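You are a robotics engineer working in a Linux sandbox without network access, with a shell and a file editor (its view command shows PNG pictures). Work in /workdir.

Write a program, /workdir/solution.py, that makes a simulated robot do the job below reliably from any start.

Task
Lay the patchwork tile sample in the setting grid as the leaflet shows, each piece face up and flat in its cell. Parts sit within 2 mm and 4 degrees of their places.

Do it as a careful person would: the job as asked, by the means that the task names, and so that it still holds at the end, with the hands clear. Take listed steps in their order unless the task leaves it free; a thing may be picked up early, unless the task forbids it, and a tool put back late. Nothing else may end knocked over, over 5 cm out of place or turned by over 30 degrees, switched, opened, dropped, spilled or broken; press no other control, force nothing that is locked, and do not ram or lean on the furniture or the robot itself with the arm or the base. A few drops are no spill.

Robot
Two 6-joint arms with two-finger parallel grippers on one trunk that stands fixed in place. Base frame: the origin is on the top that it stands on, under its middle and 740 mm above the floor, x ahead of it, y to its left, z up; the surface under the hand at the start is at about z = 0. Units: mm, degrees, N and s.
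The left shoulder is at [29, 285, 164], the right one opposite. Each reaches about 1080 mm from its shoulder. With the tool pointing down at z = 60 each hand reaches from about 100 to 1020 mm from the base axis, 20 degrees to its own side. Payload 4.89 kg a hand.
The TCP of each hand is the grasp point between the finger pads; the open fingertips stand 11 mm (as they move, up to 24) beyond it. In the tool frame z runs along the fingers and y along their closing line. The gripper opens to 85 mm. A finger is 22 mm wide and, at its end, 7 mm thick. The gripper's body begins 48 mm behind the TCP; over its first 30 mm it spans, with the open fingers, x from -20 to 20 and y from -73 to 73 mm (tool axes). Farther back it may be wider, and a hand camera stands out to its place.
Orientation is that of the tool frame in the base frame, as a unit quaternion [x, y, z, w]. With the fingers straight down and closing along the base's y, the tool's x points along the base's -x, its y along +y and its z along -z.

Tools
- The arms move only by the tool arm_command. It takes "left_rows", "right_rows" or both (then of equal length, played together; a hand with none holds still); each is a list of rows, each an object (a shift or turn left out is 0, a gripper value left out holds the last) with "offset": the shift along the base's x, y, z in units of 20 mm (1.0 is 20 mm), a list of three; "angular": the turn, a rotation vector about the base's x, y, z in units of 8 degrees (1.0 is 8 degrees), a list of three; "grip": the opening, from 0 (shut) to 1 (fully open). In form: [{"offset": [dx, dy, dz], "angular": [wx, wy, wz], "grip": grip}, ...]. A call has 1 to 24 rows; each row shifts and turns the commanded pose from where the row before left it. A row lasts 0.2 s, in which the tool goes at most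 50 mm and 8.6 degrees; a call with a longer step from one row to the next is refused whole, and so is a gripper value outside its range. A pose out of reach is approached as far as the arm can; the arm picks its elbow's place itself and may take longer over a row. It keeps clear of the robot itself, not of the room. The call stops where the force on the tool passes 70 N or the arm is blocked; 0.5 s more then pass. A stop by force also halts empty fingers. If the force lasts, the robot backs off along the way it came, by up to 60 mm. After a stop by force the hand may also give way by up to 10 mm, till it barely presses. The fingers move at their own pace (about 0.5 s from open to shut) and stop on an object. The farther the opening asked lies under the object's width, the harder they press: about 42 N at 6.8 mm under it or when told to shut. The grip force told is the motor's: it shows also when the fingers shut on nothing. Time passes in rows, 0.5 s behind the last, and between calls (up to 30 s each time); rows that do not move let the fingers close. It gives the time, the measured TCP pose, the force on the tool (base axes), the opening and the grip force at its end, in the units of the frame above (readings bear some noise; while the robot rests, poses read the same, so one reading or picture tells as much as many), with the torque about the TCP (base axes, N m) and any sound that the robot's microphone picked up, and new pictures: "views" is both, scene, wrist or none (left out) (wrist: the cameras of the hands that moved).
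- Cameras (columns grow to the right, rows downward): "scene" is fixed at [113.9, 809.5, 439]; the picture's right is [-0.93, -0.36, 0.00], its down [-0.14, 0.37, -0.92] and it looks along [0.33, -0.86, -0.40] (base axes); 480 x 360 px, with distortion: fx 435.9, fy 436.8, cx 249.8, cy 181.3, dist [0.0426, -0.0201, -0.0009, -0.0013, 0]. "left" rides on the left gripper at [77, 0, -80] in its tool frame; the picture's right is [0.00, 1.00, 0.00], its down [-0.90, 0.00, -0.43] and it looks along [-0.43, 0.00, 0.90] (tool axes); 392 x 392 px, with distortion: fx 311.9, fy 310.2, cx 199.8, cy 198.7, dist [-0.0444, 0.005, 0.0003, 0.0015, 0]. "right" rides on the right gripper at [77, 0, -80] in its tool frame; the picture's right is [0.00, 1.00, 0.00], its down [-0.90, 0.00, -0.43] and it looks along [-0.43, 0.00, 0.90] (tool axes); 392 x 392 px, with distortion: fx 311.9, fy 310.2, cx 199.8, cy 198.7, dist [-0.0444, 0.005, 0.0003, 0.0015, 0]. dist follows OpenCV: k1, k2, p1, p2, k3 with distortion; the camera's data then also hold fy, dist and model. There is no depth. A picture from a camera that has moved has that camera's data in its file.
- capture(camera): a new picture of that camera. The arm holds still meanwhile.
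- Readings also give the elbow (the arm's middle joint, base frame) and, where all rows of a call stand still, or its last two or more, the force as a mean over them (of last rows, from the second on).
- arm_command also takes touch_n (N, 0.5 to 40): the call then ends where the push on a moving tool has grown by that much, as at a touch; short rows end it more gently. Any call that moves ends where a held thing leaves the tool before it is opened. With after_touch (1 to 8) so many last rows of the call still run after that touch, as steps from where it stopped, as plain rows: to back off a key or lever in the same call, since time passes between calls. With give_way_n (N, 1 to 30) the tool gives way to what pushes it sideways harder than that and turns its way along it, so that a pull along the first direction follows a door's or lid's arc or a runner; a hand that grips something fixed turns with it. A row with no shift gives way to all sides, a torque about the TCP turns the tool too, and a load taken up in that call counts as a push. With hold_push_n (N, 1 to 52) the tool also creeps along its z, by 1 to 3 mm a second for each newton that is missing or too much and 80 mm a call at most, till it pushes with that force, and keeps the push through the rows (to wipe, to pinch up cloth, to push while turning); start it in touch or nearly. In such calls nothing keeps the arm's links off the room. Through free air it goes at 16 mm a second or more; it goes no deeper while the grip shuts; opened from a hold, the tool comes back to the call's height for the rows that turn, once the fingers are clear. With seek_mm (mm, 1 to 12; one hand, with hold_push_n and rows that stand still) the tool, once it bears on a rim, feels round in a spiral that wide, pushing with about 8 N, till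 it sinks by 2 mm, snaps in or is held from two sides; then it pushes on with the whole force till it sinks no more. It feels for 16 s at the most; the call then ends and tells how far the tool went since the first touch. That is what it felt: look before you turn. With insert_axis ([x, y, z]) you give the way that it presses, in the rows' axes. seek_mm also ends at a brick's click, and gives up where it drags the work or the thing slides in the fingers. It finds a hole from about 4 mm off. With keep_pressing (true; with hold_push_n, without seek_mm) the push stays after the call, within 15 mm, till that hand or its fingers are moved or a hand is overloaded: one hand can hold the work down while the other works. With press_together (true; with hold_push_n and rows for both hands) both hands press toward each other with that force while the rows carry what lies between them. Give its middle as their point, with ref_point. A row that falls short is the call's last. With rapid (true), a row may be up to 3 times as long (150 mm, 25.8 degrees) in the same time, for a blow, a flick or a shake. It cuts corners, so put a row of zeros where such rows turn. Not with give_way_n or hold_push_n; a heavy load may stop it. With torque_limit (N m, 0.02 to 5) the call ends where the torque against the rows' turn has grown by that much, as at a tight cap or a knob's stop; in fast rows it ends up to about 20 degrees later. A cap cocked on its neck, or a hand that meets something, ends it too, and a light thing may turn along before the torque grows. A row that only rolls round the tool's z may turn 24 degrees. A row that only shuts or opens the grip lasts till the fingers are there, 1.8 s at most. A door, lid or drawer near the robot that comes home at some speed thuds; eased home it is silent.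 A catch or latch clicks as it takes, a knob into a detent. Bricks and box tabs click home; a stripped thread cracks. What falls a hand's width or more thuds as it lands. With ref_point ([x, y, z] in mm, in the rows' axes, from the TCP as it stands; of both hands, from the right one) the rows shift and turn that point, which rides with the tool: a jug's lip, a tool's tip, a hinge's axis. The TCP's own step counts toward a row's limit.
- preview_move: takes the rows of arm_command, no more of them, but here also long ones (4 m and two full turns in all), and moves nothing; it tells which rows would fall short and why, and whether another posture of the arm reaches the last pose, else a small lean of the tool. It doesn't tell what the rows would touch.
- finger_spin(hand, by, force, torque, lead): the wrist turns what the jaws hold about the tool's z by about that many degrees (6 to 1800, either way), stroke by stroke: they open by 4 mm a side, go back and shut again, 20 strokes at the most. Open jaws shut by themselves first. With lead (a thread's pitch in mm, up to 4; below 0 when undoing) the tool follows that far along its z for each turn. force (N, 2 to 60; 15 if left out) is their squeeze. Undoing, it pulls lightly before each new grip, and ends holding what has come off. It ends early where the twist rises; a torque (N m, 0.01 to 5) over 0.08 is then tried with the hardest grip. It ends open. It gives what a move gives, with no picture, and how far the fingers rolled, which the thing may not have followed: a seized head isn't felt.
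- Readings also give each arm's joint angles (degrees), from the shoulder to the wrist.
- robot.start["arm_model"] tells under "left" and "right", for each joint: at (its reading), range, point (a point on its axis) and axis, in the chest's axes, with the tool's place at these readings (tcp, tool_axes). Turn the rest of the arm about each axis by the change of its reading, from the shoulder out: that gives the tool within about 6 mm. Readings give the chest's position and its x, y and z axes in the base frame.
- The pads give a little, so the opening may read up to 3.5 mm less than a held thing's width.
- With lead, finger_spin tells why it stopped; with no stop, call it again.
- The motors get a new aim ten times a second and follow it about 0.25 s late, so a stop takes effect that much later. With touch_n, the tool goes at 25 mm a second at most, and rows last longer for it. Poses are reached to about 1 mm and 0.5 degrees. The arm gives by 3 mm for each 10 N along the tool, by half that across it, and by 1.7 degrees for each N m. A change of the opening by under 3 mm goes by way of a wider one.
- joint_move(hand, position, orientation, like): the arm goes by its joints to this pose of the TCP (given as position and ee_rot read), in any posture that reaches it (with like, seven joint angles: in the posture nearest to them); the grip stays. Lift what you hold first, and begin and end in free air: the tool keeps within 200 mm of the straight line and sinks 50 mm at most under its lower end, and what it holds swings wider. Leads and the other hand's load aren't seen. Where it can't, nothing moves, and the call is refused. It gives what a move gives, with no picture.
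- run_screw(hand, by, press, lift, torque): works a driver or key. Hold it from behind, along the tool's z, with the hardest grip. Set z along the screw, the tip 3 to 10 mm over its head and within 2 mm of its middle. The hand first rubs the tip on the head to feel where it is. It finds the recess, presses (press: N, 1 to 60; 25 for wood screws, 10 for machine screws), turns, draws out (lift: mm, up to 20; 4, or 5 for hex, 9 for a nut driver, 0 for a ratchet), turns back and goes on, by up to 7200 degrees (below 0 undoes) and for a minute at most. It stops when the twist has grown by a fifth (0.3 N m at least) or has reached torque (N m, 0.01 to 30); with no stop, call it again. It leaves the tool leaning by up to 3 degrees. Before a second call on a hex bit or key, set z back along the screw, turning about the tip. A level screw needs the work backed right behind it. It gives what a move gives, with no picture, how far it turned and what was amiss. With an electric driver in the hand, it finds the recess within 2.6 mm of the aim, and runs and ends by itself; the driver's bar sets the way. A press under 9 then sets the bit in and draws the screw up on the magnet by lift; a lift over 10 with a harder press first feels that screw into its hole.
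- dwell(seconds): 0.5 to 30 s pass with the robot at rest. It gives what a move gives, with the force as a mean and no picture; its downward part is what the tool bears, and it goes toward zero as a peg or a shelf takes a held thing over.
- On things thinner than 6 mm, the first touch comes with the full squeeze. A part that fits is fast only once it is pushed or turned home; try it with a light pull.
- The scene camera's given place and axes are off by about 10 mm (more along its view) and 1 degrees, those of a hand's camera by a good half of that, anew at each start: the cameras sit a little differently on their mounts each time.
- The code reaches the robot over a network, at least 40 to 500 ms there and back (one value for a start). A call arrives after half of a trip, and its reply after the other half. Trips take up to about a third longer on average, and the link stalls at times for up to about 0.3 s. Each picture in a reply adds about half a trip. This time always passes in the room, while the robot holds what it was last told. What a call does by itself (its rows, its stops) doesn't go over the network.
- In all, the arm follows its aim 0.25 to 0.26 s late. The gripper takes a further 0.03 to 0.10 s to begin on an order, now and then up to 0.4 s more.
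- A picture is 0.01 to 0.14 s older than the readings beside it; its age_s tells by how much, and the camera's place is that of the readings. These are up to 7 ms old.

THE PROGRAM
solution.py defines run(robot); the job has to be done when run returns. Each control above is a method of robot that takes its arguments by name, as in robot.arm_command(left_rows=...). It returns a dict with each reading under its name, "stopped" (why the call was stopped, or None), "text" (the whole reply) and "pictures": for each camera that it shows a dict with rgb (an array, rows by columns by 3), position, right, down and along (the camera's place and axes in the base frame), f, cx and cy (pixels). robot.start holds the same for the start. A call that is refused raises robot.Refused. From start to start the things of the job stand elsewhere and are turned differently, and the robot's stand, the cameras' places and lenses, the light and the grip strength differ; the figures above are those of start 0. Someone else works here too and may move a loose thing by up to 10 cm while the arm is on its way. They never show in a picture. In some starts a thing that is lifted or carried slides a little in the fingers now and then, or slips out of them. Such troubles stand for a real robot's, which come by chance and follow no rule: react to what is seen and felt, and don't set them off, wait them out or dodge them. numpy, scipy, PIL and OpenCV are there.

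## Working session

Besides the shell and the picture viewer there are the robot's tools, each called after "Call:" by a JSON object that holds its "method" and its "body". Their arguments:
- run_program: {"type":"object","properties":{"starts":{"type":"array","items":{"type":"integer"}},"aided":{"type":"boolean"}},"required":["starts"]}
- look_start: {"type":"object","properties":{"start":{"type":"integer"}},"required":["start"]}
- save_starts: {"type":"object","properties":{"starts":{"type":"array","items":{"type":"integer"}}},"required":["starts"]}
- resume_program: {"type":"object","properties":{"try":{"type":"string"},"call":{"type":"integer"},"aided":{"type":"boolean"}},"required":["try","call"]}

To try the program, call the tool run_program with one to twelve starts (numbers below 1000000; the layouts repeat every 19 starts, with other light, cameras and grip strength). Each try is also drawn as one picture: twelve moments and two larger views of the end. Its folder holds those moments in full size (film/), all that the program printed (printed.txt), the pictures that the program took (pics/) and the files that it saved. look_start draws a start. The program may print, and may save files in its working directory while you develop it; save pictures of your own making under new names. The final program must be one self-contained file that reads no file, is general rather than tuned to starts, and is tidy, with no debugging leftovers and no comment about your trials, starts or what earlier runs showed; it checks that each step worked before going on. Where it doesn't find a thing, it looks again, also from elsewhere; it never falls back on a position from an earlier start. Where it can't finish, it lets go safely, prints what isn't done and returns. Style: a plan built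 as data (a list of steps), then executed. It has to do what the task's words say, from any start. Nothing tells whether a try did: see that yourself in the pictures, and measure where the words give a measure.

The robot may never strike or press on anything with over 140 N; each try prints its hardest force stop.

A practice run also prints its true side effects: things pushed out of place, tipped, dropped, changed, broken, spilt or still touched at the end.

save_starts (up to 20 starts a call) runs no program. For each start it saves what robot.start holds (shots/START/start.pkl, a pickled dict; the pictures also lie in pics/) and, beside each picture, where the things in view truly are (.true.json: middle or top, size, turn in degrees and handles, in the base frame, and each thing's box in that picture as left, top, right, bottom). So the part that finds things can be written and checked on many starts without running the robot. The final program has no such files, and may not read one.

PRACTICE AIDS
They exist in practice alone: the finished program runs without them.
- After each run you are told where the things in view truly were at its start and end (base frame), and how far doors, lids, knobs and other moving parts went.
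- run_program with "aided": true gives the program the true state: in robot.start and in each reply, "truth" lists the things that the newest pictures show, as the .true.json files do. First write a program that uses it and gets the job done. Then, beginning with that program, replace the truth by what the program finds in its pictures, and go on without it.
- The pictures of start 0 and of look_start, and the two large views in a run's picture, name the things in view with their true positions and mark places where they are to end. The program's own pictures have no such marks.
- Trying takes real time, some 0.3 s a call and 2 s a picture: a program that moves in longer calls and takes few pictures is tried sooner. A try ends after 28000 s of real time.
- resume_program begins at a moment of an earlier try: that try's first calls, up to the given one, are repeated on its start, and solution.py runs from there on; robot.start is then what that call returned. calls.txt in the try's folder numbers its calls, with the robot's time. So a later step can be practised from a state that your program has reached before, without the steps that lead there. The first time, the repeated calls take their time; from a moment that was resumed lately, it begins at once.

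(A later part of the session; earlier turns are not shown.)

```bash
cd /workdir; cat src/c_bench.py
```

```text
# ------------------------------------------------------------------ what lies on the bench

@dataclass(eq=False)
class Piece:
    """An urgent piece is taken before others of its kind; a doubtful one is studied before it is touched.

    failed holds the yaw and lean of its latest grips, slides counts its latest slides and tries all goes at it.
    """
    kind: str
    pose: np.ndarray
    certainty: float = 1.0
    urgent: bool = False
    doubtful: bool = False
    failed: list = field(default_factory=list)
    slides: int = 0
    tries: int = 0

    @property
    def box(self):
        return resting_box(self.kind, self.pose)

    @property
    def tilt(self):
        return np.degrees(np.arccos(min(1, axes_of(self.pose[3:])[2, 2])))

    @property
    def flat(self):
        return self.tilt < 5


@dataclass
class Grip:
    """A tool pose at a piece. A square grip holds a flat piece by the middle of two sides and is fit for laying it."""
    pose: np.ndarray
    turn: float
    shift: float
    width: float
    opening: float
    square: bool
    room: float
    cost: float

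    @property
    def near(self):
        return backed(self.pose, 37)

    @property
    def far(self):
        return backed(self.pose, 105)


def lowest_tip(opening, lean, roll=0):
    """How far below the TCP the lowest corner of a fingertip is."""
    return np.abs(tool_axes(0, lean, roll)[2]) @ [10, opening / 2 + 7, finger_reach(opening)]


def disc(cells):
    return cv2.getStructuringElement(cv2.MORPH_ELLIPSE, (cells, cells))


class Bench:
    """The grid, the leaflet, the pieces, the cloths and the free room between them."""
    CELL = 3.0

    def __init__(self):
        self.grid = self.leaflet = self.cloth_gaps = None
        self.loose, self.laid, self.jostled = [], [], False
        self.floor = lattice(np.arange(0, 750, self.CELL), np.arange(-720, 720, self.CELL)) + TRAY_FLOOR * UP
        self.shown, self.wooden, self.bare = np.zeros((3, *self.floor.shape[:2]), bool)

    def boxes(self, apart_from=None):
        loose = [piece.box for piece in self.loose if piece is not apart_from]
        return loose + [(SIZES[step.kind], self.cell(step)) for step in self.laid]

    def cell(self, step):
        middle = self.grid[:2] + turn_z(self.grid[2])[:2, :2] @ step.cell
        return np.r_[middle, LAID_TOP, self.grid[2] + step.turn, 0, 0]

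    def miss(self, piece, step):
        """The level shift and the turn that would bring the piece into the step's cell."""
        miss = self.cell(step) - piece.pose
        return np.r_[miss[:2], 0, wrap(miss[3], period_of(piece.kind)), 0, 0]

    def nearly_in(self, piece, step):
        """Whether the piece lies so close to the step's cell that it is best slid in."""
        miss = self.miss(piece, step)
        local = np.abs(np.r_[miss[:3] @ turn_z(piece.pose[3])[:, :2], miss[3], piece.tilt])
        limits = {'strip': (45, 7, 5, 25), 'corner': (9, 9, 45, 25)}.get(piece.kind, (8, 8, 10, 15))
        return piece.kind == step.kind and (local <= limits).all()

    def lookup(self, chart, points):
        """The values that a chart of the floor has at the points."""
        return sample(np.float32(chart), np.clip((points - self.floor[0, 0])[..., [1, 0]] / self.CELL,
                                                 0, np.array(chart.shape[::-1]) - 1))

    def gap_to_grid(self, points):
        return gap_to_box(points, (2 * GRID_OUTER,) * 2, np.r_[self.grid[:2], 0, self.grid[2]])

    def gap_to_leaflet(self, points):
        """Distance of points from the wedge that the leaflet and its stand fill."""
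        u, v, z = np.moveaxis((points - np.r_[self.leaflet[:2], 0]) @ turn_z(self.leaflet[2]), -1, 0)
        front = z * np.sin(LEAFLET_SLANT) - u * np.cos(LEAFLET_SLANT)
        profile = np.maximum(front, np.maximum(z - LEAFLET_HEIGHT, u - LEAFLET_DEPTH))
        return np.hypot(np.maximum(profile, 0), np.maximum(np.abs(v) - LEAFLET_WIDTH / 2, 0))

    def clearance(self, poses):
        """The least room between the hand and the leaflet or the rail over these tool poses."""
        balls = placed(HAND[:, :3] @ TOOL_DOWN, np.atleast_2d(poses))
        gaps = np.hypot(balls[..., 0] - self.grid[0] - RAIL[0], balls[..., 2] - RAIL[1]) - RAIL[2]
        if self.leaflet is not None:
            gaps = np.minimum(gaps, self.gap_to_leaflet(balls))
        return (gaps - HAND[:, 3]).min()

    def room(self, points, level, boxes):
        """The least level distance of the points from the cloths, and from the grid and boxes that reach the level."""
        gaps = [gap_to_box(points, size, top) for size, top in boxes if top[2] > level]
        gaps += [self.gap_to_grid(points)] if GRID_TOP > level else []
        return np.min([self.lookup(self.cloth_gaps, points) - 4, *gaps])

    def unclaimed(self, points, boxes):
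        """Which points are clear of the grid's floor and of the boxes."""
        free = (self.gap_to_grid(points) > 0) | (points[..., 2] > GRID_FLOOR + 4)
        for size, top in boxes:
            free &= (gap_to_box(points, size, top) > 4) | (points[..., 2] > top[2] + 2)
        return free

    # ---- keeping it up to date

    def in_sight(self, view, points):
        """Which points the leaflet does not hide."""
        rays = view.place + np.multiply.outer(np.linspace(0, 1, 16), points - view.place)
        return self.gap_to_leaflet(rays).min(0) > 0

    def observe(self, view, kinds=tuple(SIZES)):
        """Notes the bare wood that the view shows, and the pieces of these kinds beside the grid."""
        def possible(pose):
            return self.gap_to_grid(pose) > 0 and self.in_sight(view, pose[:3])

        shown, wooden, bare = bare_wood(view, self.floor)
        shown[shown] = self.in_sight(view, self.floor[shown])
        self.shown |= shown
        self.wooden |= shown & wooden
        self.bare[shown] = bare[shown]
        for kind, pose, sure in find_pieces(view, LOOSE_TOP, kinds, possible):
            rivals = [old for old in self.loose if overlap(kind, pose, old.kind, old.pose)]
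            if not any(old.urgent or old.certainty > sure + (old.kind == kind) * 0.15 for old in rivals):
                self.loose = [old for old in self.loose if old not in rivals]
                self.loose.append(Piece(kind, pose, sure, doubtful=bool(pose[4:].any())))

    def chart_cloths(self):
        """Takes each large patch that is neither wood nor a known thing for a cloth, to be kept out of the fingers."""
        foreign = self.shown & ~self.wooden & (self.gap_to_grid(self.floor) > 25)
        foreign &= (self.gap_to_leaflet(self.floor) > 25) & self.unclaimed(self.floor, self.boxes())
        cloth = np.uint8(foreign) & cv2.dilate(cv2.erode(np.uint8(foreign), disc(13)), disc(31))
        outside, inside = (cv2.distanceTransform(mask, cv2.DIST_L2, 5) for mask in (1 - cloth, cloth))
        self.cloth_gaps = np.minimum((outside - inside) * self.CELL, 200)

    def strangers(self, view, kind, levels, least=1.0):
        """The pieces of a kind that the view shows with their tops near these levels, and that are not yet known."""
        def possible(pose):
            return self.in_sight(view, pose[:3]) and self.unclaimed(middle_of(SIZES[kind], pose), boxes)

        boxes = self.boxes()
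        found = [seen for level in levels for seen in find_pieces(view, level, (kind,), possible, least)]
        return [Piece(*seen) for seen in sorted(found, key=lambda seen: -seen[2])]

    def changes(self, before, after, kind):
        """Guesses at a piece where a patch of about its size has changed between two views for no known reason."""
        shown, _, bare = bare_wood(after, self.floor)
        fresh = changed(before, after, self.floor) & shown & ~bare
        for size, top in self.boxes():
            for level in (top[2], top[2] - size[2]):
                fresh &= gap_to_box(after.at_level(self.floor, level), size, top) > 6
        fresh = cv2.morphologyEx(cv2.morphologyEx(np.uint8(fresh), cv2.MORPH_CLOSE, disc(3)), cv2.MORPH_OPEN, disc(4))
        count, labels = cv2.connectedComponents(fresh)
        guesses = []
        for patch in (self.floor[labels == label] for label in range(1, count)):
            share = len(patch) * self.CELL ** 2 / (SIZES[kind][0] * SIZES[kind][1])
            if 0.2 < share < 4.5:
                x, y = np.linalg.eigh(np.cov(patch[:, :2].T))[1][:, 1]
                place = after.at_level(patch.mean(0), LAID_TOP)
                place = place if self.gap_to_grid(place) < 0 else after.at_level(place, THICKNESS)
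                guesses.append(Piece(kind, np.r_[place, np.degrees(np.arctan2(y, x)), 0, 0], min(share, 1 / share)))
        return sorted(guesses, key=lambda guess: -guess.certainty)

    # ---- room for the fingers and the pieces

    def grip(self, piece, turn, lean, shift, boxes):
        """The grip on a piece at this turn against it and this lean, shifted along the sides that it holds."""
        (size, top), skew = piece.box, abs(wrap(turn, 90))
        across, axes, yaw = int(abs(wrap(turn, 180)) <= 45), axes_of(top[3:]), top[3] + turn
        width, spot = size[across], top[:3] + shift * axes[:, 1 - across]
        pad = tool_axes(yaw, lean) @ [-min(8, lean / 4), 0, finger_reach(width) - 3]
        depth = GRIP_DEPTH - 3 * bool(piece.failed)
        pose = np.r_[spot[:2] - pad[:2], max(spot[2] - depth, 2) + lowest_tip(width, lean), yaw, lean, 0]
        slant = np.abs(turn_z(yaw)[:, 1] @ axes)
        span = slant @ np.minimum(size, 50)
        for slack in (13, 7):
            opening = min(span + slack, FULL_OPENING)
            tips = lattice(np.linspace(-12, 12 + 14 * np.tan(np.radians(lean)), 5),
                           np.outer([-1, 1], [opening / 2, opening / 2 + 9]).ravel()) @ turn_z(yaw).T + spot
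            rooms = np.array([self.room(tips, spot[2] - bite, boxes) for bite in (4.5, 9)])
            if rooms[1] > 3:
                break
        square = piece.flat and skew < 0.01 and lean <= 10 and shift == 0
        cost = 10 * (not square) + lean / 8 + skew / 6 + 8 * abs(shift) / size[1 - across] + 12 * slant[2]
        cost += 2 * np.clip(3 - rooms, 0, 15).sum() + np.clip(20 - self.lookup(self.cloth_gaps, tips).min(), 0, 20) / 4
        if piece.tilt > 135:
            cost += 20 * (lean < 50) + 20 * (skew > 1)
        return Grip(pose, turn, shift, width, opening, square, rooms[0], cost)

    def grips(self, piece, turns, leans, boxes):
        """The grips on a piece at these turns and leans that suit its shape."""
        size, top = piece.box
        boxes = [box for box in boxes if gap_to_box(top, *box) < size[0] / 2 + 50]
        for turn in turns:
            length, width = size[:2] if abs(wrap(turn, 180)) <= 45 else size[1::-1]
            skew = abs(wrap(turn, 90))
            if width < 60 and skew <= (30 if piece.flat and length < 60 else 15):
                shifts = (0, -35, 35, -60, 60) if length > 60 else (0,) if skew else (0, -length / 4, length / 4)
                yield from (self.grip(piece, turn, lean, shift, boxes) for shift in shifts for lean in leans)

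    def best_grips(self, piece, arm):
        """The grips on a piece that may be in reach of the arm, the best first."""
        found, first = [], wrap(piece.pose[3], 180) - piece.pose[3]
        for grip in self.grips(piece, round(first) + np.arange(-270, 271, 15), range(0, 61, 10), self.boxes(piece)):
            twist, room = arm.twist(grip.pose), self.clearance([grip.pose, grip.near, grip.far])
            if twist < 160 and room > 4:
                grip.cost += twist / 60 + max(0, 25 - room) / 4
                grip.cost += sum(12 * (abs(wrap(grip.pose[3] - yaw, 180)) < 20) + 4 * (grip.pose[4] == lean)
                                 for yaw, lean in piece.failed)
                found.append(grip)
        return sorted(found, key=lambda grip: grip.cost)

    def touches(self, piece):
        """Tool poses that set the shut fingers on a piece's top, those that keep clear of its neighbours first."""
        def room(yaw):
            return min(3, self.room(lattice([-11, 11], [-7, 7]) @ turn_z(yaw).T + top[:3], top[2] - 4, boxes))

        top, boxes = piece.box[1], self.boxes(piece)
        yaws = sorted(wrap(top[3], 180) + np.array([0, 180, -180, 90, -90]), key=lambda yaw: -room(yaw))
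        return [np.r_[top[:3] + lowest_tip(0, lean) * UP, yaw, lean, 0] for lean in (0, 20, 35) for yaw in yaws]

    def way_out(self, piece):
        """The level shift that best makes room for the fingers beside a hemmed-in piece; None if none is called for."""
        def finger_room(shift):
            moved = Piece(piece.kind, piece.pose + np.r_[shift, 0, 0, 0])
            return max(grip.room for grip in self.grips(moved, (0, 90), (0,), boxes))

        (size, top), boxes = piece.box, self.boxes(piece)
        if piece.slides > 3 or finger_room(np.zeros(3)) > 0 and len(piece.failed) < 3:
            return None
        ground = lattice(*[np.linspace(-0.5, 0.5, 7) * side for side in size[:2]]) @ turn_z(top[3]).T + top[:3]
        level, options = top[2] - size[2] + 3, []
        alongside = piece.kind == 'strip' and self.gap_to_grid(ground).min() < 20
        for turn in range(0, 360, 180 if alongside else 90):
            for length in (20, 40, 70, 100, 130) if alongside else (20, 35):
                shift = length * turn_z(top[3] + turn)[:, 0]
                swept = ground + np.linspace(0, 1, 8)[:, None, None, None] * shift
                clear = self.room(swept, level, boxes) > min(0, self.room(ground, level, boxes)) - 6
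                inward = swept[-1, ..., 0].min() > min(90, ground[..., 0].min())
                if clear and inward and self.gap_to_leaflet(swept[-1]).min() > 20 and finger_room(shift) > 3:
                    options.append((length / 40 - 3 * self.lookup(self.bare, swept[-1]).mean(), np.r_[shift, 0, 0, 0]))
        return min(options, key=lambda option: option[0])[1] if options else None

    def free_spots(self, kind, arm, margin):
        """Level poses for a piece on bare wood within easy reach of the arm, the best first."""
        free = self.bare & (self.gap_to_grid(self.floor) > 5) & (self.gap_to_leaflet(self.floor) > 60)
        free &= np.all([self.cloth_gaps > 40] + [gap_to_box(self.floor, *box) > 8 for box in self.boxes()], 0)
        room = cv2.distanceTransform(np.uint8(free), cv2.DIST_L2, 5) * self.CELL
        spots = self.floor[::3, ::3].reshape(-1, 3)
        radius = np.linalg.norm(spots[:, :2] - arm.base, axis=1)
        spots = spots[(radius > 270) & (radius < 650) & (spots[:, 0] > 140) & (spots[:, 0] < self.grid[0] + 260)]
        detours = sum(np.linalg.norm(spots[:, :2] - end[:2], axis=1) for end in (arm.pose, self.grid))
        length, width, _ = SIZES[kind]
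        found = []
        for yaw in range(0, 180, 15) if kind == 'strip' else (0,):
            spine = np.outer(np.linspace(-0.5, 0.5, 9) * (length - width), turn_z(yaw)[:, 0])
            spare = self.lookup(room, spots[:, None] + spine).min(1) - 0.71 * width
            costs = (detours / 60 + np.maximum(0, margin - spare)
                     + 3 * np.maximum(0, 3 - spare) + 4 * (spots[:, 0] > self.grid[0] + 130))
            found += [(costs[k], np.r_[spots[k, :2], THICKNESS, yaw, 0, 0]) for k in np.argsort(costs)[:150]]
        best = []
        for _, pose in sorted(found, key=lambda item: item[0]):
            if all(np.linalg.norm((pose - other)[:4]) > 25 for other in best):
                best.append(pose)
        return best[:12]
```

```bash
cd /workdir; sed -n 1,330p src/d_job.py
```

```text
# ------------------------------------------------------------------ the job

class Hold:
    """How a piece sits in the fingers: the place of its middle and its axes in the tool frame."""

    def __init__(self, kind, pose, tool_place, axes, width):
        self.kind, self.width = kind, width
        self.offset = (middle_of(SIZES[kind], pose) - tool_place) @ axes
        self.axes = axes.T @ axes_of(pose[3:])

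    def square_up(self):
        """Allows for the pads having centred the piece and turned its sides flat against them."""
        side = self.axes[:, np.abs(self.axes[1]).argmax()]
        self.axes = Rotation.from_rotvec(np.cross(side, [0, np.sign(side[1]), 0])).as_matrix() @ self.axes
        self.offset[1] = 0

    def piece_pose(self, tool_place, axes):
        return np.r_[tool_place + axes @ (self.offset + THICKNESS / 2 * self.axes[:, 2]), angles_of(axes @ self.axes)]

    def tool_pose(self, middle, *angles):
        """The tool pose with these angles that brings the piece's middle to this place."""
        return np.r_[middle - tool_axes(*angles) @ self.offset, angles]

    def tilt(self, lean, roll):
        """How far the piece's face is from facing up at this lean and roll of the tool."""
        up = (tool_axes(0, lean, roll) @ self.axes)[2, 2]
        return np.degrees(np.arccos(np.clip(up if self.kind in FACES else abs(up), -1, 1)))

    def hang(self, lean, roll):
        """How far below the TCP the piece reaches at this lean and roll of the tool."""
        up = tool_axes(0, lean, roll)[2]
        return np.abs(up @ self.axes) @ SIZES[self.kind] / 2 - up @ self.offset

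    def upright(self):
        """The lean of the tool at which the piece is level, and the piece's yaw against the tool's."""
        normal = TOOL_DOWN @ self.axes[:, 2]
        lean = -np.degrees(np.arctan2(normal[0], normal[2]))
        return lean, angles_of(tool_axes(0, lean) @ self.axes)[0]


class Job:
    def __init__(self, robot):
        self.robot, self.bench = robot, Bench()
        self.arms = [Arm(robot, 'left'), Arm(robot, 'right')]
        self.arm, self.hold, self.lost = self.arms[0], None, None

    # ---- moving about

    def routes(self, goal):
        """Ways from the tool's pose to the goal: straight, round the arm's base, or by a point in the open."""
        arm, grid = self.arm, self.bench.grid
        height = TRAVEL_HEIGHT
        if self.hold:
            hang = max(self.hold.hang(*angles) for angles in np.linspace(arm.aim[4:], goal[4:], 4))
            height = max(CARRY_HEIGHT, LAID_TOP + 9 + hang)
        ends = [backed_to(pose, height) for pose in (arm.aim, goal)]
        gates = [np.r_[grid[0] + 70, pose[1] + 40 * np.sign(pose[1] - grid[1]), pose[2:]]
                 if pose[0] > grid[0] + 130 else pose for pose in ends]
        hub = np.r_[280, 190 * arm.side, max(ends[0][2], ends[1][2])]
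        for middle in ([], arm.arc(*gates), [np.r_[hub, end[3:]] for end in ends]):
            route = [ends[0], gates[0], *middle, gates[1], ends[1], goal]
            yield [pose for pose, last in zip(route, [arm.aim] + route) if np.abs(pose - last).max() > 0.5] or [goal]

    def way_to(self, goal, *onward, opening=None):
        """The first route to the goal that is clear and in reach, as are the poses after it; else None."""
        least = min(2, self.bench.clearance(self.arm.aim) - 2)
        for route in self.routes(goal):
            path = along(np.vstack([self.arm.aim, *route, *onward]), 20, 10)
            if self.bench.clearance(path) > least and self.arm.reaches(route, onward, opening):
                return route
        return None

    def move(self, *poses, **options):
        """Moves the working arm and checks that it arrived with what it holds."""
        start = self.arm.pose
        arrived = self.arm.go(*poses, **options)
        self.check_hold(start)
        if not arrived:
            raise Setback(f'the {self.arm.name} arm stopped short ({self.arm.stopped})')

    def travel(self, goal, opening=None):
        """Moves to the goal if there is a way; tells whether there was."""
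        route = self.way_to(goal, opening=opening)
        if route:
            self.move(*route, opening=opening)
        return bool(route)

    def check_hold(self, start):
        """Checks that the held piece has stayed in the fingers since the tool left start."""
        arm = self.arm
        if self.hold and arm.stopped:
            arm.play(np.tile(arm.aim, (2, 1)))
        if self.hold and arm.opening < self.hold.width - 3:
            back = (start - arm.pose)[:2]
            place = arm.pose[:2] + back * min(1, 70 / (np.linalg.norm(back) + 1))
            self.lost = Piece(self.hold.kind, np.r_[place, LOOSE_TOP, arm.pose[3], 0, 0], urgent=True)
            self.hold = None
            raise Setback(f'the {self.lost.kind} piece slipped from the fingers')

    def lift_off(self):
        """Takes a low hand up from the work: back along the fingers, else straight up or away from the trunk."""
        arm = self.arm
        if arm.pose[2] > CARRY_HEIGHT - 5:
            return
        above = raised(arm.aim, TRAVEL_HEIGHT - arm.aim[2])
        for route in ([backed_to(arm.aim, TRAVEL_HEIGHT)], [above], [above + [50, 0, 0, 0, 0, 0]],
                      [raised(arm.aim, 15) + [40, 0, 0, 0, 0, 0], above + [80, 0, 0, 0, 0, 0]]):
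            if arm.reaches(route, (), None):
                break
        self.move(*route)

    def park(self):
        if not self.travel(self.arm.rest):
            raise Setback(f'the {self.arm.name} arm finds no way to its resting place')

    def use(self, arm):
        if arm is not self.arm:
            self.park()
            self.arm = arm

    def arms_for(self, pose, last=()):
        """Makes each arm the working one in turn, the handier one for this place first."""
        def remoteness(arm):
            return arm in last, np.linalg.norm(pose[:2] - arm.base) - 150 * (arm is self.arm)

        for arm in sorted(self.arms, key=remoteness):
            self.use(arm)
            yield arm

    # ---- looking

    def locate_grid(self):
        """Draws the hands back from the wall and looks for the grid with the left one."""
        left, right = self.arms
        self.arm = left
        for arm in self.arms:
            arm.go(np.r_[min(arm.pose[0], 400), arm.pose[1], 275, 0, 0, 0], opening=FULL_OPENING)
        right.go(right.rest)
        for x, y in ((320, 0), (320, -170), (320, 170), (230, -90), (230, 90), (400, -90), (400, 90)):
            self.move(camera_at(np.r_[x, y, 380], 0, CAMERA_SLANT))
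            score, *place = find_grid(left.look())
            if score > 0.4:
                self.bench.grid = np.array(place)
                return
        raise Setback('the setting grid is not in sight')

    def calibrate(self):
        """Measures the grid and how the working arm's camera sits, from views of the grid's floor."""
        arm, grid = self.arm, self.bench.grid
        arm.bias, pictures, gaps = np.zeros(3), [], []
        for yaw, lean, ahead, z in ((0, CAMERA_SLANT, -20, 290), (70, 20, -40, 260), (90, 0, 20, 150), (45, 0, 45, 150),
                                    (0, 0, -90, 180), (-45, 0, 45, 150), (-135, 0, 45, 150), (-110, 15, -55, 260)):
            yaw *= arm.side
            if self.travel(camera_at(np.r_[grid[:2], z] + ahead * turn_z(yaw)[:, 0], yaw, lean)):
                view = arm.look()
                pictures.append(view.picture)
                gaps.append(arm.pose[:3] - view.tool_place)
        if len(pictures) < 5:
            raise Setback(f'the {arm.name} camera cannot be brought over the grid')
        arm.bias = np.mean(gaps, 0)
        views = [View({**picture, 'position': picture['position'] + arm.bias}, arm.mount) for picture in pictures]
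        mount, grid, _ = adjust([view for view in views if view.place[2] > 220], arm.mount, grid, (18, 8, 3))
        for view in views:
            view.set_mount(mount)
        mount, grid, miss = adjust(views, mount, grid, (8, 3, 2))
        if miss > 0.5:
            raise Setback(f'the views of the {arm.name} camera do not agree on the grid')
        arm.mount, arm.overhead, self.bench.grid = mount, (views[0], grid), grid

    def check_grid(self):
        """Measures the grid anew from where the working arm first saw it, since it is not fixed to the table."""
        first, start = self.arm.overhead
        if self.travel(np.r_[first.tool_place, angles_of(first.tool_axes @ TOOL_DOWN)], FULL_OPENING):
            grid, likeness = follow_grid(first, start, self.arm.look())
            if likeness > 0.6:
                self.bench.grid, self.bench.jostled = grid, False

    def lookouts(self):
        """Tool poses for viewing the working arm's half of the bench: five usual ones, then those for its nooks."""
        (x, y, _), side = self.bench.grid, self.arm.side
        cameras = [((x - 140, y + 80 * side, 380), 0, CAMERA_SLANT), ((290, 300 * side, 380), 0, 40),
                   ((x - 10, y + 330 * side, 380), 0, CAMERA_SLANT), ((x + 60, y + 220 * side, 370), 0, CAMERA_SLANT),
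                   ((x + 100, y + 350 * side, 360), 0, 10)]
        cameras += [(np.r_[self.arm.base + 235 * turn_z(yaw)[:2, 0], 195], yaw, 55)
                    for yaw in side * np.array([-65, -20, 25])]
        cameras += [((220, 60 * side, 260), 0, 40), ((x - 20, y + 480 * side, 370), 0, CAMERA_SLANT),
                    ((x + 160, y + 350 * side, 260), 0, 0), ((x + 40, y + 60 * side, 300), 0, 10)]
        return [camera_at(np.array(place), yaw, lean) for place, yaw, lean in cameras]

    def survey(self):
        """Finds the grid, the leaflet, the pieces and the cloths."""
        self.locate_grid()
        views = []
        for arm in self.arms:
            self.use(arm)
            self.calibrate()
            arm.first_views = {k: arm.look() for k, pose in enumerate(self.lookouts()[:5]) if self.travel(pose)}
            own = list(arm.first_views.values())
            arm.wood = np.median(np.vstack([view.tints(1.5)[view.valid > 0][::16] for view in own]), 0)
            for view in own:
                view.wood = arm.wood
            views += own
        self.bench.leaflet, score = find_leaflet(views, self.bench.grid)
        if score < 0.03:
            raise Setback('the leaflet, which the hands must keep clear of, is not in sight')
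        for view in views:
            self.bench.observe(view)
        self.bench.chart_cloths()

    def study(self, piece):
        """Views a piece from three sides to learn how it lies; tells whether it is there at all."""
        bench, near, boxes = self.bench, piece.box[1], self.bench.boxes(piece)
        for arm in self.arms_for(near):
            views = []
            for turn, lean in ((-100, 0), (0, 0), (100, 0), (50, 15), (-50, 15), (-35, 45), (35, 45), (0, 55)):
                pose = backed(np.r_[near[:3], arm.heading(near) + turn, lean, 0], 105 if piece.kind == 'strip' else 75)
                if len(views) < 3 and self.travel(pose, FULL_OPENING):
                    views.append(arm.look())
            if len(views) > 1:
                ceiling = LAID_TOP + 2 if bench.gap_to_grid(near) < 20 else TRAY_FLOOR + THICKNESS
                pose = posture(views, piece.kind, piece.pose, ceiling, lambda points: bench.unclaimed(points, boxes))
                if pose is not None:
                    piece.pose, piece.doubtful = pose, False
                return pose is not None
        return False

    def sightings(self, lost):
        """Looks further and further round the lost piece's place, and yields guesses at it, the faint ones last."""
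        bench, faint, levels = self.bench, [lost], [LOOSE_TOP]
        if bench.gap_to_grid(lost.pose) < 150:
            levels += [LAID_TOP + 3, LAID_TOP + THICKNESS]
        for turn in (-45, 45) if lost.certainty else ():
            yaw = self.arm.heading(lost.pose) + turn
            if self.travel(camera_at(np.r_[lost.pose[:2], 260], yaw, CAMERA_SLANT), FULL_OPENING):
                guesses = bench.strangers(self.arm.look(), lost.kind, levels, 0.75)
                yield from [guess for guess in guesses if guess.certainty > 1]
                faint += guesses[:3]
        for arm in self.arms_for(lost.pose):
            for k, pose in enumerate(self.lookouts()):
                self.use(arm)
                if self.travel(pose, FULL_OPENING):
                    view = arm.look()
                    bench.observe(view, [kind for kind in SIZES if kind != lost.kind])
                    guesses = bench.strangers(view, lost.kind, (LOOSE_TOP,), 0.75)
                    yield from [guess for guess in guesses if guess.certainty > 1]
                    yield from bench.changes(arm.first_views[k], view, lost.kind)[:3] if k in arm.first_views else ()
                    faint += guesses[:3]
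        yield from sorted(faint, key=lambda guess: -guess.certainty)[:10]

    def search(self, lost):
        """Looks and feels for a piece that is not among those known; lost is where it was last, if at all certain.

        After many vain tries at that place, every other place comes first.
        """
        tried = [lost.pose] if lost.tries > PATIENCE else []
        for guess in self.sightings(lost):
            if all(np.hypot(*(guess.pose - other)[:2]) > 8 for other in tried):
                tried.append(guess.pose)
                if self.study(guess) or guess.certainty > 1:
                    excess = self.touch(guess)
                    self.lift_off()
                    if excess is None or excess > -3:
                        guess.urgent, guess.doubtful = True, not guess.flat
                        return self.bench.loose.append(guess)
                    tried.append(guess.pose)
        if lost.tries > PATIENCE:
            self.bench.loose.append(Piece(lost.kind, lost.pose, urgent=True, doubtful=True))

    def lose(self, piece, reason):
        self.bench.loose.remove(piece)
        self.lost = Piece(piece.kind, piece.pose, urgent=piece.urgent, tries=piece.tries)
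        raise Setback(f'the {piece.kind} piece {reason}')

    def find(self, step):
        """The loose piece to take for a step. A strip or corner that lies in a later cell is left there."""
        def spare():
            later = [other for other in PLAN if other != step and other not in bench.laid and other.kind not in FACES]
            return [piece for piece in bench.loose
                    if piece.kind == step.kind and not any(bench.nearly_in(piece, other) for other in later)]

        def merit(piece):
            return (bench.nearly_in(piece, step), piece.urgent, min(piece.certainty, 1.3) - 0.2 * len(piece.failed),
                    -bench.gap_to_grid(piece.pose))

        bench = self.bench
        for _ in range(3):
            if not spare():
                self.search(Piece(step.kind, bench.cell(step) + [0, 300 if step.kind in FACES else -300, 0, 0, 0, 0], 0))
        if not spare():
            raise LookupError(f'no {step.kind} piece is in sight')
        piece = max(spare(), key=merit)
        piece.tries += 1
        if piece.tries > PATIENCE:
            piece.urgent = True
            self.lose(piece, 'may be elsewhere')
        if piece.doubtful and not self.study(piece):
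            piece.pose[4:], piece.doubtful = 0, False
        return piece

    def confirm(self, piece, views, top=None):
        """Measures the piece anew in close views, with the height of its top if that was felt."""
        pose = measure(views, piece.kind, piece.pose)
        sure = certainty(views[-1], piece.kind, pose)
        if sure < 0.8 or top is not None and top < THICKNESS - 3:
            self.lose(piece, 'is not where it was')
        rests = np.array([0, TRAY_FLOOR]) + THICKNESS
        if top is None and not pose[4:].any() and np.abs(rests - pose[2]).min() < 2.5:
            top = rests[np.abs(rests - pose[2]).argmin()]
        if top is not None:
            pose = np.r_[views[-1].at_level(pose[:3], top), pose[3], 0, 0]
            pose = fit_box(views, piece.kind, pose, [1, 1, 0, 1, 0, 0], rounds=5)[0]
        piece.pose, piece.certainty = pose, sure

    def inspect(self):
        """Views the finished grid; gives the steps whose pieces are in doubt, which count as loose again."""
        bench = self.bench
        self.check_grid()
        views = [self.arm.look() for x, y in ((-60, -60), (-60, 60), (30, 60), (30, -60))
                 if self.travel(camera_at(np.r_[bench.grid[:2] + (x, y), 230], 0, 15), FULL_OPENING)]
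        doubts = [step for step in PLAN if not any(
            certainty(view, step.kind, fit_box([view], step.kind, bench.cell(step), [1, 1, 1, 1, 0, 0], 4)[0]) > 0.8
            for view in views if view.sees(bench.cell(step)[:3]))]
        bench.laid = [step for step in PLAN if step not in doubts]
        bench.loose += [Piece(step.kind, bench.cell(step)) for step in doubts]
        return doubts

    # ---- handling
```

```bash
cd /workdir; sed -n 331,620p src/d_job.py; cat dev/footer.py; cat dev/stress.py
```

```text
    def feel_top(self, place, lean, margin):
        """Feels with shut fingers for the height of a top that is within margin of the place."""
        arm, reach = self.arm, lowest_tip(0, lean)
        tip = tool_axes(arm.aim[3], lean) @ [-min(8, lean), 0, finger_reach(0)]
        arm.grip(0)
        self.move(np.r_[place[:2] - tip[:2], place[2] + reach + margin, arm.aim[3], lean, 0])
        arm.touch_down(2 * margin)
        return arm.pose[2] - reach

    def touch(self, piece, shift=0):
        """Sets the shut fingers on a piece; gives by how much it is higher than thought, or None if out of reach."""
        top = piece.box[1]
        for arm in self.arms_for(top):
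            for pose in self.bench.touches(piece):
                route = arm.twist(pose) < 140 and self.way_to(raised(pose, 45), pose, pose + shift, opening=0)
                if route:
                    self.move(*route, opening=0)
                    return self.feel_top(top, pose[4], 22) - top[2]
        return None

    def rub(self, shift, stir=0):
        """Presses the shut fingers on what they touch, draws it along by shift, circles there and lifts off."""
        arm, self.bench.jostled = self.arm, True
        circles = [arm.aim + shift + np.r_[radius * turn_z(angle)[:2, 0], 0, 0, 0, 0]
                   for radius, angle in zip(np.linspace(0, stir, 12), range(0, 720, 60)) if stir]
        stride = max(1.5, np.linalg.norm(shift[:2]) / (20 - len(circles)))
        draw = along(np.array([arm.aim, arm.aim + shift]), stride, 7)
        arm.play(np.vstack([arm.aim, arm.aim, draw, *circles]), hold_push_n=4.5)
        arm.aim = arm.pose.copy()
        self.move(raised(arm.aim, 25))

    def drag(self, piece, shift):
        """Slides a piece by its top."""
        piece.slides += 1
        excess, piece.doubtful = self.touch(piece, shift), True
        if excess is None or excess > 3 + np.abs(piece.box[1][4:]).max() / 4:
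            raise Setback(f'no hand gets onto the {piece.kind} piece to slide it')
        if excess < -3:
            self.lose(piece, 'is not where it was')
        piece.pose, piece.urgent, piece.failed = piece.pose + shift, True, []
        self.rub(shift)

    def choose_grip(self, piece, barred):
        """The best grip on the piece that an arm reaches, with the way there."""
        for arm in self.arms_for(piece.pose, barred):
            for grip in self.bench.best_grips(piece, arm)[:90]:
                route = self.way_to(grip.far, grip.pose, opening=grip.opening)
                if route:
                    return grip, route
        piece.doubtful = True
        raise Setback(f'no hand reaches the {piece.kind} piece')

    def approach(self, piece, grip, route):
        """Brings the open fingers near the piece, measuring it twice on the way if it lies flat; gives the grip."""
        if not piece.flat:
            self.move(*route, grip.near, opening=grip.opening)
            return grip
        views, top, lean = [], None, grip.pose[4]
        for _ in range(2):
            if views and grip.square and piece.kind == 'corner':
                top = self.feel_top(piece.pose, lean, 11)
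                self.move(raised(self.arm.aim, 10))
            self.move(*route, opening=grip.opening)
            views.append(self.arm.look())
            self.confirm(piece, views, top)
            grip = self.bench.grip(piece, grip.turn, lean, grip.shift, self.bench.boxes(piece))
            route = [grip.near]
        return grip

    def take(self, piece, barred):
        """Grips and lifts the piece, if possible with an arm that is not barred; tells whether it can be laid so."""
        grip = self.approach(piece, *self.choose_grip(piece, barred))
        arm, flush = self.arm, piece.flat and abs(wrap(grip.turn, 90)) < 1
        piece.failed.append(tuple(grip.pose[3:5]))
        piece.doubtful, piece.slides = True, min(piece.slides, 2)
        if not arm.go(grip.pose, opening=grip.opening, touch_n=4):
            arm.go(raised(arm.aim, 1))
        elif grip.square:
            arm.settle(grip.pose, 0.8, 4)
        if arm.pose[2] - lowest_tip(grip.width, grip.pose[4]) > piece.box[1][2] - 3:
            raise Setback(f'the fingers do not get down beside the {piece.kind} piece')
        arm.grip(grip.width - SQUEEZE)
        snug = abs(arm.opening - grip.width) < 3
        if not snug and (flush or arm.opening < grip.width):
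            arm.grip(grip.opening)
            raise Setback(f'the fingers did not close on the {piece.kind} piece alone')
        self.bench.loose.remove(piece)
        self.hold = Hold(piece.kind, piece.pose, arm.pose[:3], tool_axes(*arm.pose[3:]), grip.width)
        if snug and not grip.square:
            self.hold.square_up()
        self.move(raised(arm.aim, 4), raised(grip.near, 2))
        return grip.square and arm not in barred

    def let_go(self):
        self.hold = None
        self.arm.grip(self.arm.opening + 5)

    def resting_poses(self, lean, roll):
        """Tool poses with this lean and roll that hold the piece just over a free spot, the best first."""
        arm, hold = self.arm, self.hold
        attitude = tool_axes(0, lean, roll) @ hold.axes
        height = TRAY_FLOOR + 6 + max(hold.hang(lean, roll), lowest_tip(hold.width, lean, roll))
        for spot in self.bench.free_spots(hold.kind, arm, 14 if hold.tilt(lean, roll) < 10 else 30):
            yaws = arm.aim[3] + np.arange(-120, 121, 30)
            if hold.kind == 'strip':
                yaws = wrap(spot[3] - angles_of(attitude)[0], 180) + np.array([-180, 0, 180])
            poses = [hold.tool_pose(spot[:3], yaw, lean, roll) for yaw in yaws]
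            poses = [raised(pose, height - pose[2]) for pose in poses if arm.twist(pose) < 150]
            yield from sorted(poses, key=lambda pose: abs(pose[3] - arm.aim[3]))[:4]

    def set_down(self):
        """Puts the held piece on a free spot, turned face up as far as may be, so that it can be gripped squarely."""
        arm, hold = self.arm, self.hold
        best = min(((lean, roll) for lean in range(-40, 61, 5) for roll in (0, -45, 45)),
                   key=lambda angles: hold.tilt(*angles) + 0.1 * abs(angles[0]) + 0.4 * abs(angles[1]))
        for pose in (pose for angles in (best, arm.aim[4:]) for pose in self.resting_poses(*angles)):
            route = self.way_to(pose, raised(pose, -12), backed(raised(pose, -12), 55))
            if route:
                self.move(*route)
                return self.put_down(24)
        raise Setback(f'there is no free spot for the {hold.kind} piece')

    def put_down(self, depth):
        """Lowers the held piece till it touches, lets go and draws the fingers back."""
        arm, hold, self.bench.jostled = self.arm, self.hold, True
        arm.touch_down(depth)
        self.check_hold(arm.pose)
        level = hold.tilt(*arm.pose[4:]) < 10 and arm.opening < hold.width + 3
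        yaw = hold.piece_pose(arm.pose[:3], tool_axes(*arm.pose[3:]))[3]
        middle = arm.pose[:3] + tool_axes(*arm.pose[3:]) @ hold.offset
        pose = np.r_[middle[:2], LOOSE_TOP, yaw, 0, 0]
        self.bench.loose.append(Piece(hold.kind, pose, urgent=True, doubtful=not level))
        self.let_go()
        if not level:
            self.move(backed(arm.aim, 6))
            arm.grip(arm.opening + 10)
        self.lift_off()

    def release_pose(self, step, yaw):
        """The tool pose at which the held piece is level over its cell, the fingertips just above its neighbours."""
        lean, skew = self.hold.upright()
        cell = self.bench.cell(step)
        yaw += wrap(cell[3] - skew - yaw, period_of(step.kind))
        pose = self.hold.tool_pose(np.r_[cell[:2], GRID_TOP + 0.7 + THICKNESS / 2], yaw, lean, 0)
        return raised(pose, max(0, LAID_TOP + 1 + lowest_tip(self.arm.opening, lean) - pose[2]))

    def put_in(self, step, barred):
        """Carries the held piece over its cell, checks how it sits in the fingers, lowers it and lets go."""
        arm, kind = self.arm, step.kind
        poses = [self.release_pose(step, yaw) for yaw in np.arange(-180, 181, period_of(kind)) + step.turn]
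        for pose in sorted(poses, key=arm.twist):
            hover = raised(pose, 10) + (kind == 'strip') * np.r_[16 * turn_z(pose[3])[:, 0], 0, 0, 0]
            route = self.way_to(hover, pose) if arm.twist(pose) < 160 else None
            if route:
                break
        else:
            barred[:] = [arm]
            raise Setback(f'the {arm.name} hand does not reach the cell')
        self.move(*route)
        view = arm.look()
        held = self.hold.piece_pose(view.tool_place, view.tool_axes)
        held = np.r_[held[:3], pose[3] + wrap(held[3] - pose[3], period_of(kind)), 0, 0]
        held = fit_box([view], kind, held, [2.5, 1, 1.5, 1, 2, 0.5])[0]
        if certainty(view, kind, held, held=True) < 0.5:
            raise Setback(f'the {kind} piece does not sit squarely in the fingers')
        self.hold = Hold(kind, held, view.tool_place, view.tool_axes, self.hold.width)
        pose = self.release_pose(step, pose[3])
        if abs(pose[4] - arm.aim[4]) > 8:
            raise Setback(f'the {kind} piece has turned in the fingers')
        if arm.go(raised(pose, 6), pose, touch_n=4):
            arm.settle(pose, 0.55)
        self.check_hold(arm.pose)
        if np.linalg.norm((arm.pose - pose)[:3]) > 2.5:
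            raise Setback('something is in the way in the cell')
        self.let_go()
        self.bench.loose.append(Piece(kind, self.bench.cell(step), urgent=True))
        self.move(raised(arm.aim, 30))

    def go_over(self, cell, height, period, opening):
        """Brings a hand to this height over a cell and square to it, the working one if it can; gives its pose."""
        for arm in sorted(self.arms, key=lambda arm: arm is not self.arm):
            self.use(arm)
            for yaw in sorted(cell[3] + np.arange(-360, 360, period), key=lambda yaw: abs(yaw - arm.aim[3])):
                pose = np.r_[cell[:2], height, yaw, 0, 0]
                if arm.twist(pose) < 160 and self.travel(pose, opening):
                    return pose
        raise Setback('no hand reaches the cell')

    def seat(self, piece, step):
        """Checks by eye and touch that the piece lies flat in its cell, and eases it in if it rests on a rib."""
        cell, kind = self.bench.cell(step), step.kind
        above = self.go_over(cell, 110 if kind == 'strip' else 90, period_of(kind), SIZES[kind][1] + 25)
        if kind == 'strip':
            self.travel(camera_at(np.r_[cell[:2], 215], above[3], 22))
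        view = self.arm.look()
        piece.pose = measure([view], kind, cell, 1.5)
        miss = self.bench.miss(piece, step)
        if certainty(view, kind, piece.pose) < 0.6 or np.linalg.norm(miss[:2]) > 7:
            self.lose(piece, 'is not in its cell')
        excess = self.feel_top(cell, 0, 9) - LAID_TOP
        if excess < -2:
            self.lose(piece, 'is not in its cell')
        if excess < 0.7:
            self.bench.loose.remove(piece)
            self.bench.laid.append(step)
            return self.move(raised(self.arm.aim, 25))
        piece.slides += 1
        piece.doubtful = piece.slides > 3
        self.rub(miss, stir=piece.slides)

    # ---- the steps

    def free_hand(self):
        if self.hold:
            self.set_down()
        else:
            self.lift_off()

    def advance(self, step, barred):
        """Does the next thing that a step calls for. The barred arms cannot work in its cell."""
        bench = self.bench
        if bench.jostled:
            self.check_grid()
        if self.lost:
            needed = sum(other.kind == self.lost.kind for other in PLAN if other not in bench.laid)
            if self.lost.urgent or sum(piece.kind == self.lost.kind for piece in bench.loose) < needed:
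                self.search(self.lost)
            self.lost = None
        piece = self.find(step)
        near = bench.nearly_in(piece, step) and (piece.slides < 5 or piece.pose[2] < LAID_TOP + 1)
        shift = bench.miss(piece, step) if near else bench.way_out(piece)
        if near and np.abs(shift).max() < 5:
            self.seat(piece, step)
        elif shift is not None:
            self.drag(piece, shift)
        elif self.take(piece, barred):
            self.put_in(step, barred)

    def persist(self, name, action, done, rounds):
        """Repeats an action, freeing the hand before it, until its work is done."""
        for _ in range(rounds):
            try:
                self.free_hand()
                action()
            except (Setback, self.robot.Refused) as setback:
                print(f'{name}: {setback}')
                self.bench.jostled = True
            if done():
                return
        raise LookupError(f'{name}: too many setbacks')

    def lay(self, step):
        barred = [arm for arm in self.arms if np.isinf(arm.twist(self.bench.cell(step)))]
        self.persist(step.place, lambda: self.advance(step, barred), lambda: step in self.bench.laid, 36)

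    def finish(self):
        """Lets go of what is still held and takes the hand away from the work."""
        for action in (self.free_hand, lambda: self.hold and self.put_down(120), self.free_hand, self.park):
            try:
                if self.bench.grid is not None:
                    action()
            except (Setback, self.robot.Refused) as setback:
                print(f'Clearing the hands: {setback}')


def run(robot):
    job = Job(robot)
    try:
        job.persist('Survey', job.survey, lambda: job.bench.cloth_gaps is not None, 3)
        for step in PLAN:
            job.lay(step)
        for step in job.inspect():
            job.lay(step)
    except (Setback, LookupError, robot.Refused) as reason:
        print(f'Stopped: {reason}.')
    job.finish()
    left = [f'{step.kind}, {step.place}' for step in PLAN if step not in job.bench.laid]
    print('Not done: ' + '; '.join(left) if left else 'All pieces are laid.')


# ======== dev instrumentation
import pickle, time, traceback, builtins
np.set_printoptions(precision=1,suppress=True,linewidth=220)
LOG=[]; TXT=[]; TRUTH=[]; NSET=[]; JOB=[]; NCALL=[0]
def say(*a): TXT.append(' '.join(map(str,a)))
def print(*a):
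    say('!!',*a,'#',NCALL[0])
    if a[0].split(':')[0] in [s.place for s in PLAN]: NSET.append(a[0])
    else: builtins.print(*[x[:70] for x in a])
def _wrap(cls,name,after):
    f=getattr(cls,name)
    def g(self,*a,**k):
        r=f(self,*a,**k); after(self,r,*a,**k); return r
    setattr(cls,name,g)
def _kind(t): return {'border':'strip'}.get(t['name'].split()[0],t['name'].split()[0])
def _err(kind,pose):
    c=[t for t in TRUTH if _kind(t)==kind and 'centre' in t]
    if not c: return ''
    t=min(c,key=lambda t:np.linalg.norm(np.array(t['centre'])[:2]-pose[:2]))
    mid=pose[:3]-7*axes_of(pose[3:])[:,2]
    return 'err '+str(np.r_[mid-t['centre'],wrap(pose[3]-t['yaw'],90)] if 'yaw' in t else mid-t['centre'])+(f' TILT {t["tilt"]}' if t.get('tilt',0)>2 else '')
def _look(self,v):
    v.n=len(LOG); LOG.append(dict(cam=self.name,pic=v.picture,mount=self.mount.copy(),wood=self.wood,opening=self.opening,pose=self.pose.copy(),truth=list(TRUTH),tag=[f.name for f in traceback.extract_stack()[-5:-2]]))
_wrap(Arm,'look',_look)
def _play(self,r,poses,opening=None,**k):
    if not r and k.get('touch_n')==4: say('  touched',poses[-1],self.pose,str(self.stopped)[:150])
    if not r and 'touch_n' not in k: say('  astray',self.name,poses[-1],self.pose,str(self.stopped)[:70])
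    if 'hold_push_n' in k: say('  stir',poses[0],self.pose)
_wrap(Arm,'play',_play)
_wrap(Job,'__init__',lambda s,r,rb:JOB.append(s))
_wrap(Job,'calibrate',lambda s,r:say('cal',s.arm.name,s.arm.mount,s.arm.bias,np.round(s.bench.grid,2).tolist()))
_wrap(Job,'survey',lambda s,r:(say('leaflet',s.bench.leaflet,len(s.bench.loose),[(p.kind,*map(int,p.pose[:4]),round(float(p.certainty),1)) for p in s.bench.loose]),LOG.append(dict(tag=['bare'],bare=s.bench.bare.copy()))))
_wrap(Job,'choose_grip',lambda s,r,p,b:say(' grip',p.kind,s.arm.name,r[0].pose,'turn',r[0].turn,'shift',r[0].shift,'open',round(r[0].opening),'sq',r[0].square,'room',round(r[0].room),'cost',round(r[0].cost,1),'legs',len(r[1]),'#',NCALL[0]))
_wrap(Job,'take',lambda s,r,p,b:say(' took',p.pose,round(float(p.certainty),2),'w',s.arm.opening,_err(p.kind,p.pose)))
_wrap(Job,'put_down',lambda s,r,*a:say(' set down',s.bench.loose[-1].pose,'tool',s.arm.aim[3:],'doubt',s.bench.loose[-1].doubtful))
def _study(s,r,p):
    say(' study',p.kind,r,p.pose,round(float(p.certainty),2),'pic',len(LOG)-1,_err(p.kind,p.pose))
    for l in LOG[-3:]:
        if 'study' in l['tag']: l['fit']=(p.kind,p.pose.copy(),'study')
_wrap(Job,'study',_study)
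_wrap(Job,'drag',lambda s,r,p,sh:say(' drag',p.kind,sh))
_fg=follow_grid
def follow_grid(a,g,b):
    r=_fg(a,g,b); say(' grid pic',b.n,np.round(r[0]-g,2).tolist(),round(r[1],2)); return r
_wrap(Job,'touch',lambda s,r,p,*a:say(' touch',p.kind,r and round(r,1)))
_wrap(Job,'inspect',lambda s,r:say('INSPECT',[x.place for x in r]))
_wrap(Bench,'changes',lambda s,r,a,v,k:say('  changes pic',v.n,[(*map(int,p.pose[:4]),round(float(p.certainty),1)) for p in r]))
_wrap(Bench,'strangers',lambda s,r,v,*a:say('  strangers pic',v.n,[(*map(int,p.pose),round(float(p.certainty),1)) for p in r]))
_wrap(Job,'feel_top',lambda s,r,*a:say(' top',round(r,2)))
_wrap(Job,'lay',lambda s,r,st:say('LAID',st.place,'t',round(time.time()-T0),'#',NCALL[0]))
_cert=certainty
def certainty(view,kind,pose,**k):
    r=_cert(view,kind,pose,**k); who=traceback.extract_stack(limit=2)[0].name
    if who in('confirm','put_in','seat'):
        say('   ',who,'pic',view.n,pose,round(float(r),2),*(('inhand',(pose[:3]-view.tool_place)@view.tool_axes) if who=='put_in' else ()),_err(kind,pose))
        LOG[view.n]['fit']=(kind,pose.copy(),who)
    return r
class _Spy:
    def __init__(self,r): self.r=r; self.start=r.start; self.Refused=r.Refused
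    def __getattr__(self,n):
        def f(**k):
            NCALL[0]+=1
            r=getattr(self.r,n)(**k)
            if n=='capture': TRUTH[:]=r.get('truth') or []
            return r
        return f
def _verdict():
    j=JOB[0]
    if not TRUTH or j.bench.grid is None: return
    ALL=[]
    try:
        for dy in (-70,70):
            j.travel(camera_at(np.r_[j.bench.grid[:2]+[0,dy],215],0,CAMERA_SLANT),opening=85); j.arm.look(); ALL+=TRUTH
        j.park()
    except Setback: return
    bad=[];worst=np.zeros(3)
    for st in PLAN:
        c=j.bench.cell(st); T=[t for t in ALL if _kind(t)==st.kind and 'centre' in t]
        t=min(T,key=lambda t:np.linalg.norm(np.array(t['centre'])[:2]-c[:2]),default=None)
        e=np.array([np.linalg.norm(np.array(t['centre'])[:2]-c[:2]),abs(t['centre'][2]-25),abs(wrap(t.get('yaw',0),90))+t.get('tilt',0)]) if t else np.full(3,99.)
        if (e>[1.9,0.6,3.5]).any(): bad.append((st.place,e))
        else: worst=np.maximum(worst,e)
    builtins.print('VERDICT',len(bad),'bad',[b[0] for b in bad[:2]],'worst',worst); say('VERDICT',bad,worst)
_run=run
def run(robot):
    global T0
    T0=time.time()
    try: _run(_Spy(robot)); _verdict()
    except Exception: say(traceback.format_exc()); raise
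    finally:
        builtins.print(len(NSET),'setbacks')
        pickle.dump(LOG,open('log.pkl','wb')); open('trace.txt','w').write('\n'.join(TXT)+'\n')

RNG=np.random.default_rng(int(time.time()*1000)%2**32); NDROP=[0]
_move=Job.move
def _smove(self,*poses,**k):
    who=traceback.extract_stack(limit=2)[0].name; arm=self.arm
    if not(self.hold and who=='put_in' and NDROP[0]<MAXDROP and RNG.random()<PDROP[self.hold.kind if self.hold.kind not in FACES else 'tile']): return _move(self,*poses,**k)
    NDROP[0]+=1; start=arm.pose; path=along(np.vstack([arm.aim,*poses]),20,4); g=self.bench.gap_to_grid(path)
    wild=RNG.random()<PWILD
    w=np.where(g>60,1.0,.001) if wild else np.exp(-((g-5)/25)**2)+.25
    i=RNG.choice(len(path),p=w/w.sum()); _move(self,*path[1:i+1:2],path[i]); width=self.hold.width
    if wild:
        ang=(0,RNG.choice([-45,45])) if self.hold.kind=='strip' else (RNG.uniform(50,80),0)
        self.travel(np.r_[arm.aim[:2],RNG.uniform(90,130),arm.aim[3],ang])
    hold,self.hold=self.hold,None
    arm.play(np.vstack([arm.aim,*path[i+1:i+7:2]]) if not wild else arm.aim[None].copy(),width+25); arm.go(raised(arm.aim,25)); arm.grip(width-5)
    self.hold=hold; say('DROPPED',hold.kind,'wild' if wild else '',path[i][:2]); self.check_hold(start)
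Job.move=_smove
MAXDROP,PWILD,PDROP=8,.3,dict(tile=.3,strip=.45,corner=.45)

PUSH=[int(RNG.integers(2,16))]
_lay=Job.lay
def _slay(self,step):
    if PUSH and PLAN.index(step)==PUSH[0]:
        PUSH.clear(); g=self.bench.grid; c=np.r_[g[:2]+[RNG.choice([-117,117]),RNG.uniform(-60,60)],23,90*self.arm.side,0,0]
        self.lift_off()
        if self.travel(raised(c,70),0):
            self.feel_top(c,0,10); sh=np.r_[RNG.choice([-1,1])*RNG.uniform(8,25),RNG.uniform(-5,5),0,0,0,0]; a=self.arm
            a.play(np.vstack([a.aim,a.aim,along(np.array([a.aim,a.aim+sh]),2,7)]),hold_push_n=20); a.aim=a.pose.copy(); self.move(raised(a.aim,40))
            self.bench.jostled=RNG.random()<.5; say('PUSHED grid',sh[:2],'flag',self.bench.jostled)
    _lay(self,step)
Job.lay=_slay
PWILD=.2
```

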